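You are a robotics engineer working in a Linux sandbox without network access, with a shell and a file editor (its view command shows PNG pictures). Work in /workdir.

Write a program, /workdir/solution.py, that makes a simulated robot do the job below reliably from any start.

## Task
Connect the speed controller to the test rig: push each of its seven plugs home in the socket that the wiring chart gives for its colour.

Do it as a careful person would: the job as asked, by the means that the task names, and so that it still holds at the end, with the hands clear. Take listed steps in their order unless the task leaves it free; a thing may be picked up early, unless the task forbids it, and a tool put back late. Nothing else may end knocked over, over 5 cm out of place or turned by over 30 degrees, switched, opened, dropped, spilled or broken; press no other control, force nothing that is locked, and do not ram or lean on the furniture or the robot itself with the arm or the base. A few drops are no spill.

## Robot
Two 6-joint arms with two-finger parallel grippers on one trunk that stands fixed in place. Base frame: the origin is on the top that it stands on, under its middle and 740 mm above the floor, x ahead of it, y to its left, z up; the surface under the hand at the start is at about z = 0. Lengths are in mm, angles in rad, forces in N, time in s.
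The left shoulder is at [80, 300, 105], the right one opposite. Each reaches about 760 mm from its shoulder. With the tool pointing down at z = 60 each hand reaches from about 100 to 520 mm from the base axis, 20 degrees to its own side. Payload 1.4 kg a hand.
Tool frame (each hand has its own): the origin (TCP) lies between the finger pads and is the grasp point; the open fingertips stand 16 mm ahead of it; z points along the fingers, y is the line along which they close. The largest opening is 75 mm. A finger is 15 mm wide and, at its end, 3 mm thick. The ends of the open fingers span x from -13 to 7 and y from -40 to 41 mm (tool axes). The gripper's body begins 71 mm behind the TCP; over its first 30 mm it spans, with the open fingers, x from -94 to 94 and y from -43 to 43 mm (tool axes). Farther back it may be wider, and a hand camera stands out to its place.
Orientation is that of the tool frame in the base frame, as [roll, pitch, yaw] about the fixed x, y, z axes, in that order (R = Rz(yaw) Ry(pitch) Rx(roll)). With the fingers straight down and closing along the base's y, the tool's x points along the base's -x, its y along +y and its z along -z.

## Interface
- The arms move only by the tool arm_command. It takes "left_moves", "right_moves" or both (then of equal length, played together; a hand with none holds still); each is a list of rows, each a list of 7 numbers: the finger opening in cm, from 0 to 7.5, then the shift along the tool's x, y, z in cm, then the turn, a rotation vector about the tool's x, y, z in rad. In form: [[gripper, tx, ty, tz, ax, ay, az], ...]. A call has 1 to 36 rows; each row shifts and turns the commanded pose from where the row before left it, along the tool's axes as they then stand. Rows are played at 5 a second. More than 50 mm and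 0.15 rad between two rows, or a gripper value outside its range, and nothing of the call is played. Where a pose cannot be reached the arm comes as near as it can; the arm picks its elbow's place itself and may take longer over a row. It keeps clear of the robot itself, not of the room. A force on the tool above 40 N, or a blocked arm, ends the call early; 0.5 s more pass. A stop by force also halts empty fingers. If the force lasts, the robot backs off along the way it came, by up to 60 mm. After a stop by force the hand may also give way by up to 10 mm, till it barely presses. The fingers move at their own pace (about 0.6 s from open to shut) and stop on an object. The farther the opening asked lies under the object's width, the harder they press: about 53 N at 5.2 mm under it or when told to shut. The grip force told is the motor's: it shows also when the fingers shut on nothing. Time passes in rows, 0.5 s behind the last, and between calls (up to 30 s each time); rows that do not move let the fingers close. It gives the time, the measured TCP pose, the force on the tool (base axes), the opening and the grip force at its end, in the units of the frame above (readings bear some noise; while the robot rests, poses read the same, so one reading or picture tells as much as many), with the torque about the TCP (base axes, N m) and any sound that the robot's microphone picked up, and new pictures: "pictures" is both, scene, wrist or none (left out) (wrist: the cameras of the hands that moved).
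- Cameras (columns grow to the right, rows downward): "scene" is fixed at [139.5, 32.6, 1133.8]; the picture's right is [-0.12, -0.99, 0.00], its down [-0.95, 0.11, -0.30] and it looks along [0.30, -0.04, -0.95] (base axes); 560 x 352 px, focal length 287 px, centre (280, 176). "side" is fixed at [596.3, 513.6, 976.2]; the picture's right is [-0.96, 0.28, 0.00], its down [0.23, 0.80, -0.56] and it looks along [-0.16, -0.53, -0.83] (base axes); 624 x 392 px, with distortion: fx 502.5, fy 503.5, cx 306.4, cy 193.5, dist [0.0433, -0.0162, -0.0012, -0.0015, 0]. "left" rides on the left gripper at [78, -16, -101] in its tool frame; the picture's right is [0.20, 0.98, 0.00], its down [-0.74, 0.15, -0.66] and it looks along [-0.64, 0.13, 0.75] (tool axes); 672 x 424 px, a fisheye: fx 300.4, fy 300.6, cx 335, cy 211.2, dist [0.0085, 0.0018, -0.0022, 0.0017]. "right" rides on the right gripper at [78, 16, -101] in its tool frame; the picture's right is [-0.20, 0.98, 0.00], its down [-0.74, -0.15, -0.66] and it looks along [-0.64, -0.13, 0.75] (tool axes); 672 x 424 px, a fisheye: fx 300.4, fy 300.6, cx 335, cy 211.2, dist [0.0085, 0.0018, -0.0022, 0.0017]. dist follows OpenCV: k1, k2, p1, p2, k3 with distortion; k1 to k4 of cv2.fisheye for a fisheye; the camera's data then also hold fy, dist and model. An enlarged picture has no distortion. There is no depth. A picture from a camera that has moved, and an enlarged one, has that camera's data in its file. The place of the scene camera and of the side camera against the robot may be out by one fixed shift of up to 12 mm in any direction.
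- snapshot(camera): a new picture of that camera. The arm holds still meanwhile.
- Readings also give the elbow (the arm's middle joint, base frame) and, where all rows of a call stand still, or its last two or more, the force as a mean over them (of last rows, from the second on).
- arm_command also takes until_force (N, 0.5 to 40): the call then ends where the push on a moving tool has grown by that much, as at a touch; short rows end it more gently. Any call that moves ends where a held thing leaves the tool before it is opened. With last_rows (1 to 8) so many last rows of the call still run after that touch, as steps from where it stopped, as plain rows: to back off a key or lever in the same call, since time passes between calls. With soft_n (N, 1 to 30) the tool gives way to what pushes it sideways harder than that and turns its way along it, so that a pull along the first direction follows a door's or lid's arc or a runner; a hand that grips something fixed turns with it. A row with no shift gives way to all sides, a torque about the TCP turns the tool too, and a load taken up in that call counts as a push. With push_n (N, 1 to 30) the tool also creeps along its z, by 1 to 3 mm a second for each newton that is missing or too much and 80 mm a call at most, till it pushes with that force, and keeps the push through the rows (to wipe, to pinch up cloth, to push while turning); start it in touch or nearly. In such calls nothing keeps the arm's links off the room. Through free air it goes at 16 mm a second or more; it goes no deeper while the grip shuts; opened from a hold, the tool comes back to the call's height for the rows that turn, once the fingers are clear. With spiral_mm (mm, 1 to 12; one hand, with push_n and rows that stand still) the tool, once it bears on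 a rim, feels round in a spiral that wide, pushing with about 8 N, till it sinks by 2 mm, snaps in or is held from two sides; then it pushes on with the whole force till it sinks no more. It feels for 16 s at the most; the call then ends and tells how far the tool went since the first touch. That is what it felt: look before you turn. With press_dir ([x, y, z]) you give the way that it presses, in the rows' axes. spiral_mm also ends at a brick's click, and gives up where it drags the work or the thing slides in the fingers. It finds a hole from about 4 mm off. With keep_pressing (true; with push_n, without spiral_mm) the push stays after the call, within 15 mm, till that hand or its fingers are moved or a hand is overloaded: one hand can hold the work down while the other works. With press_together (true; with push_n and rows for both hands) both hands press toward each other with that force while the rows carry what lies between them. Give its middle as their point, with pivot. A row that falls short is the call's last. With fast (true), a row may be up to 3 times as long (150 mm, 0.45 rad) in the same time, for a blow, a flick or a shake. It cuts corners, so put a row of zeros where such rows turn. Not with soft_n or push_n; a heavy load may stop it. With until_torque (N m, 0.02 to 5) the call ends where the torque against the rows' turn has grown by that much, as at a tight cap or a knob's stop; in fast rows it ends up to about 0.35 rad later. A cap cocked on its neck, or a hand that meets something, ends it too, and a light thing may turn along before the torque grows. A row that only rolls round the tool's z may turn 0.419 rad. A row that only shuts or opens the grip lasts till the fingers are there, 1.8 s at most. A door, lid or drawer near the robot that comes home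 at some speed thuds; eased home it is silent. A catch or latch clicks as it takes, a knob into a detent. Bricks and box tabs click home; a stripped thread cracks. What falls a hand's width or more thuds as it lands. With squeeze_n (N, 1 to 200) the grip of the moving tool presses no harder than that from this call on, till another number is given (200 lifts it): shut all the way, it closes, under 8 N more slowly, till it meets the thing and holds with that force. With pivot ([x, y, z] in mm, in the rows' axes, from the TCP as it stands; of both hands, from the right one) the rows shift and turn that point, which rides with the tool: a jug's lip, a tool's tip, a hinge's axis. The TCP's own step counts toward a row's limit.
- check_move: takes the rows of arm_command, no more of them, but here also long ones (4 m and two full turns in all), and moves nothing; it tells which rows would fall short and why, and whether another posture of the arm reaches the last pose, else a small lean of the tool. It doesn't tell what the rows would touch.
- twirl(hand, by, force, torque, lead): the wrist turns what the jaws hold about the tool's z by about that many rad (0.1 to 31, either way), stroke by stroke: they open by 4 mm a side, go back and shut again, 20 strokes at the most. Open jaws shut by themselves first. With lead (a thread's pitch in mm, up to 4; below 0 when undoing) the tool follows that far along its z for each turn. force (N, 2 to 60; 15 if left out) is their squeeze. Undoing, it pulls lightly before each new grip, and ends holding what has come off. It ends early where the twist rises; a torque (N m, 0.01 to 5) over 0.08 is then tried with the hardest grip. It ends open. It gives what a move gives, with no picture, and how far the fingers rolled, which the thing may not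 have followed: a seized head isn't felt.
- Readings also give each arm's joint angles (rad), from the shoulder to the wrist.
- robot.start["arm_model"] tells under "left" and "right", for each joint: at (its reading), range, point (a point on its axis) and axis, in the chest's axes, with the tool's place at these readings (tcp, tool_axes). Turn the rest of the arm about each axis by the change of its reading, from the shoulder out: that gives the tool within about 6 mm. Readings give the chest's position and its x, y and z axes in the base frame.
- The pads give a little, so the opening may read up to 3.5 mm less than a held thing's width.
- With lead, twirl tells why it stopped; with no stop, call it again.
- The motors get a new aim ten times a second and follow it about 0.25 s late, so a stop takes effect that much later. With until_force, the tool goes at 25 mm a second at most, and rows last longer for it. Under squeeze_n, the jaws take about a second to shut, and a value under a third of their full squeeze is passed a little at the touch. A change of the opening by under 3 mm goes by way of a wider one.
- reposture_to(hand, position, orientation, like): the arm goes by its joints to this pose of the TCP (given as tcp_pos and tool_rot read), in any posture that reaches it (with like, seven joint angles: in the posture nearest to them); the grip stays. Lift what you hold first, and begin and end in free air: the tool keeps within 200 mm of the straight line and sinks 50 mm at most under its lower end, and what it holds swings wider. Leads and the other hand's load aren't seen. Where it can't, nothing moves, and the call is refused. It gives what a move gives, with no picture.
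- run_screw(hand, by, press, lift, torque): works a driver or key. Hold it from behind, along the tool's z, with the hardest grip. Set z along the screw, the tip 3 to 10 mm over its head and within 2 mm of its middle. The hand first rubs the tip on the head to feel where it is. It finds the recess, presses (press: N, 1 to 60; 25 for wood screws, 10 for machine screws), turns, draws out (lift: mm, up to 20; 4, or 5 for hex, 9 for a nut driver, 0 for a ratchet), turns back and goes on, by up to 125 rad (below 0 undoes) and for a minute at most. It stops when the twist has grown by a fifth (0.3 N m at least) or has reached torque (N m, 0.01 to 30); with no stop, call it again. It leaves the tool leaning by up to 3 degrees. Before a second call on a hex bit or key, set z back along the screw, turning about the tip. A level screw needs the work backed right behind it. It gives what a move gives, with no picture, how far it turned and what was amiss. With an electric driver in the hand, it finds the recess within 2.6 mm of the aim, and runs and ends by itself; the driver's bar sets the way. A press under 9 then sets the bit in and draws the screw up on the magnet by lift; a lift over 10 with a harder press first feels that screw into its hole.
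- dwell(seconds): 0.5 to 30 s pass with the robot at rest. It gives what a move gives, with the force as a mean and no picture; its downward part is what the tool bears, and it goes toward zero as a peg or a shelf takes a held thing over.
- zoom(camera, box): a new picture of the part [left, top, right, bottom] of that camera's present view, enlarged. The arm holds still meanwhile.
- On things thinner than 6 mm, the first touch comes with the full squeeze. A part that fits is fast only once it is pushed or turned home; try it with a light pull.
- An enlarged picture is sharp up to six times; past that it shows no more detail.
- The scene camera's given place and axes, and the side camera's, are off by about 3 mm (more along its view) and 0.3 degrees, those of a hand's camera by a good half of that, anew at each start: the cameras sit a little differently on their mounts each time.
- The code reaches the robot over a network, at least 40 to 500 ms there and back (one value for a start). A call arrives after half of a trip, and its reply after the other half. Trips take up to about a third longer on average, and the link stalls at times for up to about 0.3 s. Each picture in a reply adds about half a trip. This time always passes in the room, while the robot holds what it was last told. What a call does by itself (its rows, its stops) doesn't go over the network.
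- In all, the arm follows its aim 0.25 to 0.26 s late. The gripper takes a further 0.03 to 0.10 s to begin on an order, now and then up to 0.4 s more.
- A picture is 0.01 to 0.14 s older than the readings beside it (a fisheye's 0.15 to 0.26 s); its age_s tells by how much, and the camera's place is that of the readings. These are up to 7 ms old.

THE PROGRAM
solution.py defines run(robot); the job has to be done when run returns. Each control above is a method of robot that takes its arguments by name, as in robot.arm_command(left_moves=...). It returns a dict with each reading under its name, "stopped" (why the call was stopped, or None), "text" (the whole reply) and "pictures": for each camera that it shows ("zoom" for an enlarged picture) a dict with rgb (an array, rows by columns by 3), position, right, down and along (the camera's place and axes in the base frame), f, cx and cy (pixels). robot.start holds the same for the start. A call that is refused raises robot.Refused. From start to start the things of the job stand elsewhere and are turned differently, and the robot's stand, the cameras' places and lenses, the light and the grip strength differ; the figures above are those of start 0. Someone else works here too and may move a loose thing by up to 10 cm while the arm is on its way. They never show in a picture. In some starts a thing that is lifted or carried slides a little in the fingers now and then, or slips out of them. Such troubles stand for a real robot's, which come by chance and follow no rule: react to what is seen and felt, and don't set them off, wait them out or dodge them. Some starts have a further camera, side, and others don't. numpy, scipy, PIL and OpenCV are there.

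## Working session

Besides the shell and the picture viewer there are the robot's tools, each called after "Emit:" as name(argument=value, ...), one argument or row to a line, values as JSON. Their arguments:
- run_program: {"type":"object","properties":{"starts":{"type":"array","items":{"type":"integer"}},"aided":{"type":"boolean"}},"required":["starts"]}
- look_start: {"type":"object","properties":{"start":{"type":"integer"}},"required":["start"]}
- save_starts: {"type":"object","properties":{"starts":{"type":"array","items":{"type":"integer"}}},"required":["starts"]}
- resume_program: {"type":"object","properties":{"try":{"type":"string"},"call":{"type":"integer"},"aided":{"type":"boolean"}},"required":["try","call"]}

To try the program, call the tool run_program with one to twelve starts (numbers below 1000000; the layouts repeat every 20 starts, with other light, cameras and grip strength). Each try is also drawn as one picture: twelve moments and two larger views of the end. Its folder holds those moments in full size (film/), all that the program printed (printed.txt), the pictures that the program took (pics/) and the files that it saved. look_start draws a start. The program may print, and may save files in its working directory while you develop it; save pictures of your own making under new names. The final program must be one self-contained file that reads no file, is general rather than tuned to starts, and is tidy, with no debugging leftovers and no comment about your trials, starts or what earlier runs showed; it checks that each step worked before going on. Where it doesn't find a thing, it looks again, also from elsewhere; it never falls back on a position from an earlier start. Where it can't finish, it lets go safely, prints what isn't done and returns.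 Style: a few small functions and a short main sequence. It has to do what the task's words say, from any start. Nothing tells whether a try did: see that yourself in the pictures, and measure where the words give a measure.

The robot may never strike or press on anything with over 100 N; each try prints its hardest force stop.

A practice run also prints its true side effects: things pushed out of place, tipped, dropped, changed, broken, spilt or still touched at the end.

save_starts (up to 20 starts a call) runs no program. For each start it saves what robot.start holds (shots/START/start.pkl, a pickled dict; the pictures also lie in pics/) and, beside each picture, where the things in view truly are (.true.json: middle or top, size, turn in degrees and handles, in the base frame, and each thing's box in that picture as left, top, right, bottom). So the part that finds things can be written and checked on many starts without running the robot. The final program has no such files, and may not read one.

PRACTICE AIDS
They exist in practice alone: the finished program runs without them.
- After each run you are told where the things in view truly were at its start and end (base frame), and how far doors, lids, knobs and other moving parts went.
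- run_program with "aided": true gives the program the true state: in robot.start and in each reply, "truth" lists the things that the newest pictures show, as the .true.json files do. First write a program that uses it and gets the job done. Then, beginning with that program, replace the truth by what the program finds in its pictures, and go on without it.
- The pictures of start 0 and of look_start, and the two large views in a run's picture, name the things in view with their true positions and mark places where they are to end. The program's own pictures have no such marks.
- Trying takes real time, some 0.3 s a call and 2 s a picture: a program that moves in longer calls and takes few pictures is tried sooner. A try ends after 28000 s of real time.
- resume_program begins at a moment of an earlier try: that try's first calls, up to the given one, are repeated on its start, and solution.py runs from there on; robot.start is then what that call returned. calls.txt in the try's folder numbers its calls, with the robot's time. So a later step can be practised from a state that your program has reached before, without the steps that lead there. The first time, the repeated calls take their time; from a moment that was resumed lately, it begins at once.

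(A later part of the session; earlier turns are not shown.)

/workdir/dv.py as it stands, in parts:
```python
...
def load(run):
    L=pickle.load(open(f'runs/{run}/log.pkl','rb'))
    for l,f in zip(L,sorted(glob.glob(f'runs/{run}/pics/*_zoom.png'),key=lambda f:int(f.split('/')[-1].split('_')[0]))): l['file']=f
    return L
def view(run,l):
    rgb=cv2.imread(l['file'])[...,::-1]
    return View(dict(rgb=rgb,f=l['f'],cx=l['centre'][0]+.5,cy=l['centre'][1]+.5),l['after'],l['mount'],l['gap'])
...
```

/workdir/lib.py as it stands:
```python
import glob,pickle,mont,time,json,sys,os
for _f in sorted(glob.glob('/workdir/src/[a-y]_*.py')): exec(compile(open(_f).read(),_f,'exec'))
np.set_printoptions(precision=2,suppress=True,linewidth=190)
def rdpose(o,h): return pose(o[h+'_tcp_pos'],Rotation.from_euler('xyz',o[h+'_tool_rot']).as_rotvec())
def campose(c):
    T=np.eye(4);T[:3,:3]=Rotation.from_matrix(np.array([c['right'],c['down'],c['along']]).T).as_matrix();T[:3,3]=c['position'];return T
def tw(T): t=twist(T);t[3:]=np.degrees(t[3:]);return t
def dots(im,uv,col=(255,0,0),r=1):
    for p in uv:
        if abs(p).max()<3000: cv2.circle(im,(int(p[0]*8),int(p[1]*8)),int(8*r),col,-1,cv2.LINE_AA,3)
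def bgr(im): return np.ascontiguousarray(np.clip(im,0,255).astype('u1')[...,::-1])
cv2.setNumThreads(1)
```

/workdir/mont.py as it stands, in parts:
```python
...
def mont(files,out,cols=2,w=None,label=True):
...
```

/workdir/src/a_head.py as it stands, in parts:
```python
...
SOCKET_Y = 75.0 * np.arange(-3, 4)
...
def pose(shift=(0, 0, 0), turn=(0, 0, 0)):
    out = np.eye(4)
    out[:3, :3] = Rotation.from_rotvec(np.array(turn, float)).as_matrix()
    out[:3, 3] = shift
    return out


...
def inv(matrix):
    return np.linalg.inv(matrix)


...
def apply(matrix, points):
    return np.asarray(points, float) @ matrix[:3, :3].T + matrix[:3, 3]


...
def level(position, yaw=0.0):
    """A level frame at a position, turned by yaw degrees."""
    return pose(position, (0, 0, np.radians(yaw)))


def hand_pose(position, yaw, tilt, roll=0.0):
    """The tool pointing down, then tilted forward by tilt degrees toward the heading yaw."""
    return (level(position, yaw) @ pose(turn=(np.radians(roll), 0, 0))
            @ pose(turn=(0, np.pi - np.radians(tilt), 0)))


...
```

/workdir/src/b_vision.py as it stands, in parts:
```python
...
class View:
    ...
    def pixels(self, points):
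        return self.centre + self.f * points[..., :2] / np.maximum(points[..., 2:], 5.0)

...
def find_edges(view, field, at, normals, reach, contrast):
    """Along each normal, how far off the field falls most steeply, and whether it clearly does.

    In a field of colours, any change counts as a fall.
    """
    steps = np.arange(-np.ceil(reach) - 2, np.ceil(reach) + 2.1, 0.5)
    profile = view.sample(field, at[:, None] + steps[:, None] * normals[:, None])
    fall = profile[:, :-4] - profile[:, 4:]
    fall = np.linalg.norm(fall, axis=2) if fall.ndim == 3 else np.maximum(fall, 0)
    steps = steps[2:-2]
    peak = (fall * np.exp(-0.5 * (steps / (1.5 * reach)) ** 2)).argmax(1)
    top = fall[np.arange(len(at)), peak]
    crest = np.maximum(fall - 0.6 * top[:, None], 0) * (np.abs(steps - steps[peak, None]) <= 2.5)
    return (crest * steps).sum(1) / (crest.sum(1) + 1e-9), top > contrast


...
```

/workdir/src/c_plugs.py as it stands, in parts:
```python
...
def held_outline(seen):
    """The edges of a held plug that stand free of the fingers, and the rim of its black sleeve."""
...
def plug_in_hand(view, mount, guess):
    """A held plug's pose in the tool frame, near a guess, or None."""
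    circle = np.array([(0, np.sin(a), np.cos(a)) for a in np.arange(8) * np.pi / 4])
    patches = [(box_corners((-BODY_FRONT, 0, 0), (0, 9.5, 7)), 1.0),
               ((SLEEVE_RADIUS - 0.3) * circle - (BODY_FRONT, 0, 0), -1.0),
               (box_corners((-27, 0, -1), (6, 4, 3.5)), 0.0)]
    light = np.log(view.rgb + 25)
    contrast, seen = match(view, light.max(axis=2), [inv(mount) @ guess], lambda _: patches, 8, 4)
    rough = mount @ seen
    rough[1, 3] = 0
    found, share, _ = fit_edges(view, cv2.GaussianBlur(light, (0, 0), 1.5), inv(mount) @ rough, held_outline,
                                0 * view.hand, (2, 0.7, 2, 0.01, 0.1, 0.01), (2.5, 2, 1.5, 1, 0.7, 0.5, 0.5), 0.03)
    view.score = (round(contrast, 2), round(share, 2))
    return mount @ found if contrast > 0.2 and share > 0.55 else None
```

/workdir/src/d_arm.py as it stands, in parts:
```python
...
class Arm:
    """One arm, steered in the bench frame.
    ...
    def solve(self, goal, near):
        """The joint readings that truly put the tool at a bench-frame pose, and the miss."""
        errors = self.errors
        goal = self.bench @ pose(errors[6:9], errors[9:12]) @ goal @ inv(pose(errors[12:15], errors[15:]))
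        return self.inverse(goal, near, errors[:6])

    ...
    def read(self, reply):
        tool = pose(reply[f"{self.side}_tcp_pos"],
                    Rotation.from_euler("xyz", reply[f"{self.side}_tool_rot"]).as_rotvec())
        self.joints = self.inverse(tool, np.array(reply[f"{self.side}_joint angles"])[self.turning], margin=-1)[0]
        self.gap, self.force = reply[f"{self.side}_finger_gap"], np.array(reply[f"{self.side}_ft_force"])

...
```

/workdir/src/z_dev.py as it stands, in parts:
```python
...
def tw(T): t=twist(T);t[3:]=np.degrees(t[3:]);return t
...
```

View /workdir/v/a.png

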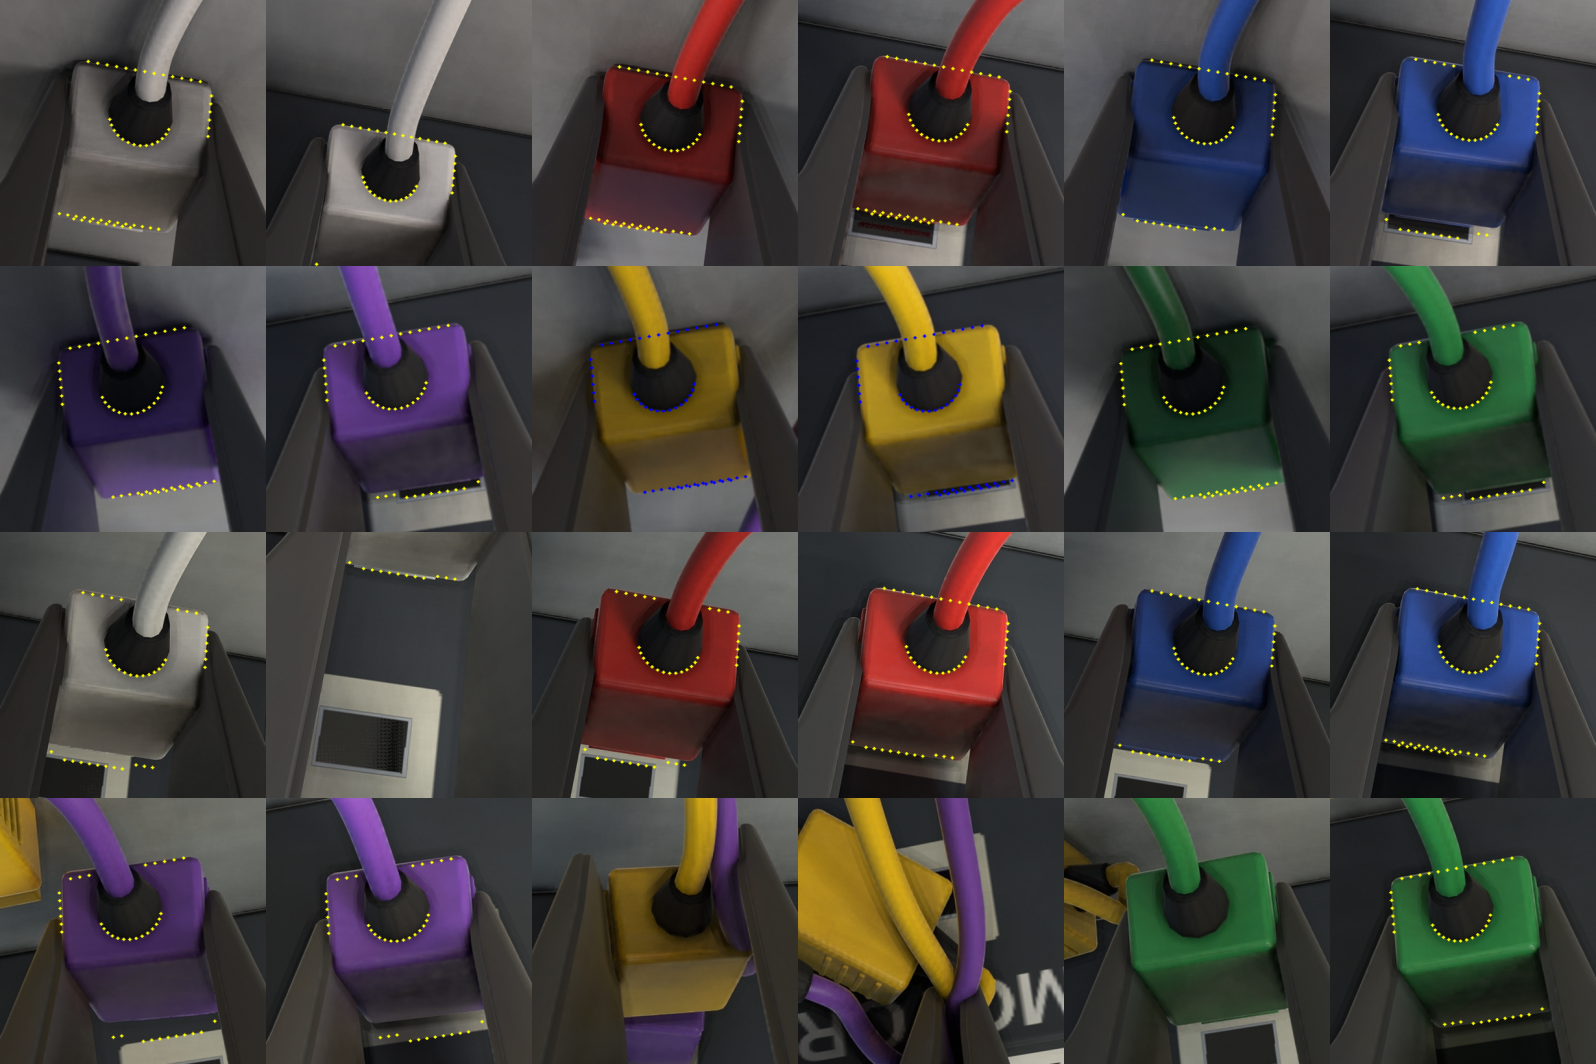

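```bash
cd /workdir && python - <<'E'
s=open('src/b_vision.py').read()
s=s.replace('''    In a field of colours, any change counts as a fall.
''','''    In a field of colours the first clear change counts, whichever way it goes.
''')
s=s.replace('''    fall = profile[:, :-4] - profile[:, 4:]
    fall = np.linalg.norm(fall, axis=2) if fall.ndim == 3 else np.maximum(fall, 0)
    steps = steps[2:-2]
''','''    fall, steps = profile[:, :-4] - profile[:, 4:], steps[2:-2]
    if fall.ndim == 3:
        fall = np.linalg.norm(fall, axis=2)
        first = (fall > np.maximum(contrast, 0.25 * fall.max(1, keepdims=True))).argmax(1)
        fall *= steps < steps[first, None] + 6
    fall = np.maximum(fall, 0)
''')
open('src/b_vision.py','w').write(s)
E
cat > t_hand.py <<'E'
from dv import *
GRIP = hand_pose((-11,0,11.5),0,30)
ims=[];V=[(run,i,l,view(run,l)) for run in ('010_start0','010_start2') for i,l in enumerate([l for l in load(run) if l['fn'][-1]=='in_hand'])]
for run,i,l,v in V:
        g=plug_in_hand(v,l['mount'],inv(GRIP));old=apply(GRIP@l['mount']@l['notes']['plug'],(25,0,0))
        if i%5==0: print('\n',run[-1],l['notes']['colour'][:3],end=' ')
        print('(%.2f)'%v.score[1],'None' if g is None else 'x%.1f p%.1f y%.1f z%.1f'%(*tw(GRIP@g)[[0,4]],*apply(GRIP@g,(25,0,0))[1:]),'[%.1f]'%old[2],end=' | ')
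        if i%5 in ((0,3) if run[-1]=='0' else (1,4)):
            im=cv2.imread(l['file'])
            if g is not None: s=inv(l['mount'])@g;dots(im,v.pixels(apply(s,held_outline(s)[0])),(0,255,255) if l['notes']['colour']!='yellow' else (255,0,0),2)
            ims.append(im[150:560,130:540])
mont.mont(ims,'v/a.png',6,266)
E
python t_hand.py
```

```text
 0 whi (0.54) None [2.2] | (0.67) x0.2 p0.4 y0.4 z0.7 [-6.3] | (0.76) x-0.8 p-0.0 y0.1 z1.3 [-4.8] | (0.73) x-0.3 p0.6 y0.2 z0.6 [-4.5] | (0.70) x-0.1 p1.0 y0.2 z0.3 [-4.3] | 
 0 red (0.56) x0.3 p2.2 y-0.1 z0.9 [1.0] | (0.65) x0.9 p1.1 y0.3 z0.6 [1.0] | (0.69) x0.5 p0.9 y0.3 z0.9 [1.2] | (0.82) x0.5 p0.8 y0.2 z0.9 [1.1] | (0.61) x0.6 p1.3 y0.2 z0.6 [-2.8] | 
 0 blu (0.62) x0.1 p0.3 y0.2 z0.4 [0.6] | (0.84) x-0.1 p0.2 y0.3 z0.6 [0.7] | (0.89) x-0.5 p0.4 y0.3 z0.6 [1.1] | (0.87) x-0.4 p0.5 y0.2 z0.5 [0.9] | (0.84) x-0.4 p0.8 y0.3 z0.3 [0.9] | 
 0 pur (0.72) x-0.2 p1.5 y-0.4 z0.5 [0.9] | (0.76) x0.4 p0.6 y-0.2 z0.4 [0.8] | (0.61) x-0.3 p0.4 y-0.3 z0.9 [1.1] | (0.61) x-0.5 p0.5 y-0.3 z0.9 [1.1] | (0.54) None [-0.9] | 
 0 yel (0.69) x0.2 p2.2 y-0.2 z-0.7 [0.0] | (0.93) x-0.5 p1.6 y-0.1 z-0.2 [0.2] | (0.78) x-0.7 p1.5 y-0.2 z-0.1 [0.6] | (0.80) x-1.0 p1.5 y-0.2 z-0.0 [0.7] | (0.72) x-0.9 p1.8 y-0.2 z-0.3 [0.3] | 
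 0 gre (0.54) None [1.2] | (0.71) x-0.6 p-0.2 y-0.5 z1.1 [1.3] | (0.74) x-0.7 p0.0 y-0.5 z1.1 [1.2] | (0.78) x-0.9 p-0.2 y-0.5 z1.2 [0.7] | (0.63) x-0.8 p0.0 y-0.5 z1.0 [-0.9] | 
 2 whi (0.70) x0.5 p1.8 y0.1 z0.5 [0.3] | (0.63) x0.8 p1.1 y0.1 z0.7 [14.3] | (0.61) x0.5 p0.5 y0.1 z1.1 [20.1] | (0.61) x0.3 p0.5 y0.1 z1.1 [26.1] | (0.84) x0.5 p-0.1 y0.0 z1.3 [22.6] | 
 2 red (0.78) x-0.0 p0.7 y0.3 z-1.1 [-0.4] | (0.84) x-0.9 p0.5 y0.3 z-0.8 [-0.5] | (0.82) x-1.2 p0.6 y0.2 z-0.7 [-0.2] | (0.82) x-1.3 p0.6 y0.2 z-0.7 [-0.4] | (0.82) x-1.3 p1.0 y0.2 z-1.0 [-2.5] | 
 2 blu (0.54) None [1.5] | (0.84) x-0.0 p-0.8 y0.2 z2.0 [1.9] | (0.69) x0.5 p-0.1 y0.3 z1.2 [1.7] | (0.67) x0.5 p0.0 y0.3 z1.1 [1.7] | (0.63) x0.0 p0.3 y0.2 z1.1 [1.8] | 
 2 pur (0.41) None [-3.5] | (0.50) None [-4.0] | (0.54) None [-4.1] | (0.52) None [-4.2] | (0.61) x-0.6 p3.4 y0.1 z-4.2 [-4.6] | 
 2 yel (0.39) None [6.4] | (0.37) None [6.7] | (0.18) None [-3.6] | (0.28) None [-12.3] | (0.28) None [-20.0] | 
 2 gre (0.58) x-1.1 p0.3 y-0.6 z-0.6 [-0.2] | (0.80) x-2.2 p0.2 y-0.6 z-0.3 [-0.0] | (0.64) x-2.1 p0.3 y-0.7 z-0.3 [0.4] | (0.60) x-2.1 p0.4 y-0.7 z-0.4 [0.3] | (0.62) x-2.1 p0.7 y-0.6 z-0.6 [-0.7] | 
```

```bash
cd /workdir && sed -i 's/(2, 0.7, 2, 0.01, 0.1, 0.01), (2.5, 2, 1.5, 1, 0.7, 0.5, 0.5), 0.03)/(2, 0.7, 2, 0.02, 0.1, 0.01), (2.5, 2, 1.5, 1, 0.8, 0.8), 0.03)/' src/c_plugs.py && python t_hand.py
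```

```text
 0 whi (0.72) x0.2 p1.0 y0.3 z0.5 [2.2] | (0.80) x0.3 p0.4 y0.3 z0.6 [-6.3] | (0.78) x-0.7 p-0.1 y0.1 z1.3 [-4.8] | (0.84) x-0.3 p0.7 y0.2 z0.6 [-4.5] | (0.67) x-0.2 p1.0 y0.2 z0.3 [-4.3] | 
 0 red (0.67) x0.6 p2.1 y-0.3 z0.8 [1.0] | (0.89) x0.7 p0.8 y0.3 z0.9 [1.0] | (0.76) x0.4 p0.7 y0.2 z1.0 [1.2] | (0.80) x0.2 p0.7 y0.2 z1.2 [1.1] | (0.65) x0.5 p1.3 y0.3 z0.6 [-2.8] | 
 0 blu (0.73) x0.2 p0.3 y0.2 z0.4 [0.6] | (0.91) x-0.2 p0.3 y0.3 z0.6 [0.7] | (0.93) x-0.4 p0.4 y0.3 z0.6 [1.1] | (0.89) x-0.4 p0.5 y0.2 z0.5 [0.9] | (0.80) x-0.4 p0.8 y0.3 z0.3 [0.9] | 
 0 pur (0.78) x0.1 p1.0 y-0.4 z0.6 [0.9] | (0.76) x-0.3 p0.1 y-0.1 z1.1 [0.8] | (0.78) x-0.4 p0.4 y-0.3 z0.9 [1.1] | (0.80) x-0.5 p0.5 y-0.3 z0.9 [1.1] | (0.65) x0.1 p0.6 y-0.2 z0.5 [-0.9] | 
 0 yel (0.87) x0.1 p1.9 y-0.3 z-0.6 [0.0] | (0.93) x-0.6 p1.6 y-0.2 z-0.2 [0.2] | (0.93) x-1.0 p1.5 y-0.2 z-0.0 [0.6] | (0.93) x-1.1 p1.5 y-0.1 z0.0 [0.7] | (0.70) x-0.5 p3.4 y-0.3 z-1.5 [0.3] | 
 0 gre (0.76) x-0.8 p0.7 y-0.5 z1.2 [1.2] | (0.80) x-0.4 p-0.2 y-0.5 z1.0 [1.3] | (0.70) x-0.5 p-0.1 y-0.5 z1.1 [1.2] | (0.87) x-0.8 p-0.2 y-0.5 z1.2 [0.7] | (0.63) x-0.8 p0.1 y-0.4 z1.0 [-0.9] | 
 2 whi (0.87) x0.8 p1.4 y0.1 z0.6 [0.3] | (0.74) x0.8 p1.1 y0.1 z0.6 [14.3] | (0.81) x0.6 p0.8 y0.1 z0.9 [20.1] | (0.80) x0.0 p0.8 y0.0 z1.1 [26.1] | (0.97) x0.4 p-0.1 y0.0 z1.4 [22.6] | 
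 2 red (0.78) x-0.1 p0.7 y0.3 z-1.0 [-0.4] | (0.87) x-1.0 p0.4 y0.2 z-0.7 [-0.5] | (0.87) x-1.3 p0.6 y0.2 z-0.7 [-0.2] | (0.87) x-1.4 p0.5 y0.2 z-0.6 [-0.4] | (0.84) x-1.3 p1.0 y0.2 z-1.0 [-2.5] | 
 2 blu (0.57) x0.1 p0.7 y0.2 z1.5 [1.5] | (0.80) x-0.1 p-0.9 y0.2 z2.0 [1.9] | (0.84) x0.4 p-0.1 y0.3 z1.3 [1.7] | (0.82) x0.2 p-0.0 y0.2 z1.3 [1.7] | (0.65) x-0.1 p0.3 y0.1 z1.1 [1.8] | 
 2 pur (0.48) None [-3.5] | (0.69) x-0.8 p1.8 y0.1 z-3.1 [-4.0] | (0.59) x-0.5 p1.9 y0.1 z-3.3 [-4.1] | (0.65) x-0.6 p2.1 y0.1 z-3.5 [-4.2] | (0.63) x-0.7 p3.3 y0.1 z-4.2 [-4.6] | 
 2 yel (0.43) None [6.4] | (0.50) None [6.7] | (0.15) None [-3.6] | (0.26) None [-12.3] | (0.13) None [-20.0] | 
 2 gre (0.76) x-1.2 p0.3 y-0.6 z-0.6 [-0.2] | (0.87) x-2.4 p0.2 y-0.5 z-0.2 [-0.0] | (0.87) x-2.5 p0.4 y-0.6 z-0.2 [0.4] | (0.84) x-2.4 p0.4 y-0.6 z-0.3 [0.3] | (0.78) x-2.6 p0.8 y-0.5 z-0.5 [-0.7] | 
```

```bash
cd /workdir && cat > t_reach.py <<'E'
from lib import *
class R: start=pickle.load(open('shots/0/start.pkl','rb'))
A={h:Arm(R,h) for h in('left','right')}
GRIP = hand_pose((-11,0,11.5),0,30)
def ok(a,T):
    q,m=a.solve(T,a.zero*[1,1,1,0.5,1,1]);mar=np.minimum(q-a.limits[:,0],a.limits[:,1]-q)
    return m<1,mar.min(),mar.argmin(),q
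for face,y0 in ((490,70),(490,-30),(390,20)):
    for a in A.values(): a.bench=level((face,y0,0))
    print('face',face,'y0',y0)
    for h,a in A.items():
        print(' ',h,'sockets',' '.join('%s%.2f/%d'%('' if r[0] else 'X',r[1],r[2]) for r in [ok(a,pose((-13,y,38))@GRIP) for y in SOCKET_Y]))
    for hd in (-45,0,45,90):
        print('  heading',hd,end=' ')
        for x in (-150,-90):
          print('x',x,end=' ')
          for h,a in A.items():
            ys=[y for y in range(-350,351,25) if all((lambda r:r[0] and r[1]>.12)(ok(a,level((x,y,z),hd)@GRIP)) for z in (8,60))]
            print(h[0],(min(ys),max(ys)) if ys else None,end=' ')
        print()
    for h,a in A.items():
        s=a.sign
        print(' ',h,[(lambda r:(r[0],round(r[1],2),r[2]))(ok(a,T)) for T in (hand_pose((-100,130*s,500),-12*s,53),hand_pose((-100,130*s,420),-12*s,62),hand_pose((-110,100*s,300),0,12),hand_pose((-160,160*s,260),0,5),hand_pose((-200,330*s,190),0,15))])
E
python t_reach.py | sed 's/np.float64//g; s/np.int64//g; s/np.True_/T/g; s/np.False_/F/g'
```

```text
face 490 y0 70
  left sockets X0.15/2 0.39/3 0.71/3 0.87/3 0.97/3 1.03/3 1.06/3
  right sockets 0.98/3 0.89/3 0.74/3 0.46/3 X0.15/2 X0.11/2 X0.08/2
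  heading -45 x -150 l (-275, 350) r (-350, -75) x -90 l (-250, 350) r (-350, -75) 
  heading 0 x -150 l (-225, 350) r (-350, 75) x -90 l (-200, 350) r (-350, 50) 
  heading 45 x -150 l (-75, 350) r (-350, 125) x -90 l (-50, 350) r (-350, 100) 
  heading 90 x -150 l (200, 350) r (-350, 125) x -90 l (175, 350) r (-350, 75) 
  left [(F, (0.15), (3)), (T, (0.35), (3)), (F, (0.04), (3)), (F, (0.04), (3)), (T, (0.18), (3))]
  right [(F, (0.18), (3)), (F, (0.07), (3)), (F, (0.04), (3)), (F, (0.04), (3)), (T, (0.19), (3))]
face 490 y0 -30
  left sockets X0.10/2 X0.14/2 X0.04/2 0.64/3 0.83/3 0.95/3 1.02/3
  right sockets 1.05/3 1.01/3 0.92/3 0.79/3 0.58/3 X0.16/2 X0.12/2
  heading -45 x -150 l (-175, 350) r (-350, 25) x -90 l (-150, 350) r (-350, 25) 
  heading 0 x -150 l (-125, 350) r (-350, 175) x -90 l (-100, 350) r (-350, 150) 
  heading 45 x -150 l (25, 350) r (-350, 225) x -90 l (50, 350) r (-350, 200) 
  heading 90 x -150 l (300, 350) r (-300, 225) x -90 l (275, 350) r (-325, 175) 
  left [(F, (0.18), (3)), (T, (0.25), (3)), (F, (0.04), (3)), (F, (0.04), (3)), (T, (0.19), (3))]
  right [(F, (0.16), (3)), (T, (0.33), (3)), (F, (0.04), (3)), (F, (0.04), (3)), (T, (0.18), (3))]
face 390 y0 20
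  left sockets X0.36/3 0.41/3 0.69/3 0.85/3 0.96/3 0.89/2 0.79/2
  right sockets 0.83/2 0.98/2 0.91/3 0.77/3 0.56/3 X0.21/3 X0.40/3
  heading -45 x -150 l (-250, 350) r (-350, -100) x -90 l (-250, 350) r (-350, -25) 
  heading 0 x -150 l (-175, 350) r (-350, 150) x -90 l (-175, 350) r (-350, 150) 
  heading 45 x -150 l (50, 350) r (-350, 225) x -90 l (-25, 350) r (-350, 200) 
  heading 90 x -150 l (300, 350) r (-300, 225) x -90 l (275, 350) r (-325, 200) 
  left [(F, (0.04), (3)), (T, (0.17), (3)), (F, (0.04), (3)), (F, (0.04), (3)), (T, (0.04), (3))]
  right [(F, (0.04), (3)), (T, (0.13), (3)), (F, (0.04), (3)), (F, (0.04), (3)), (T, (0.04), (3))]
```

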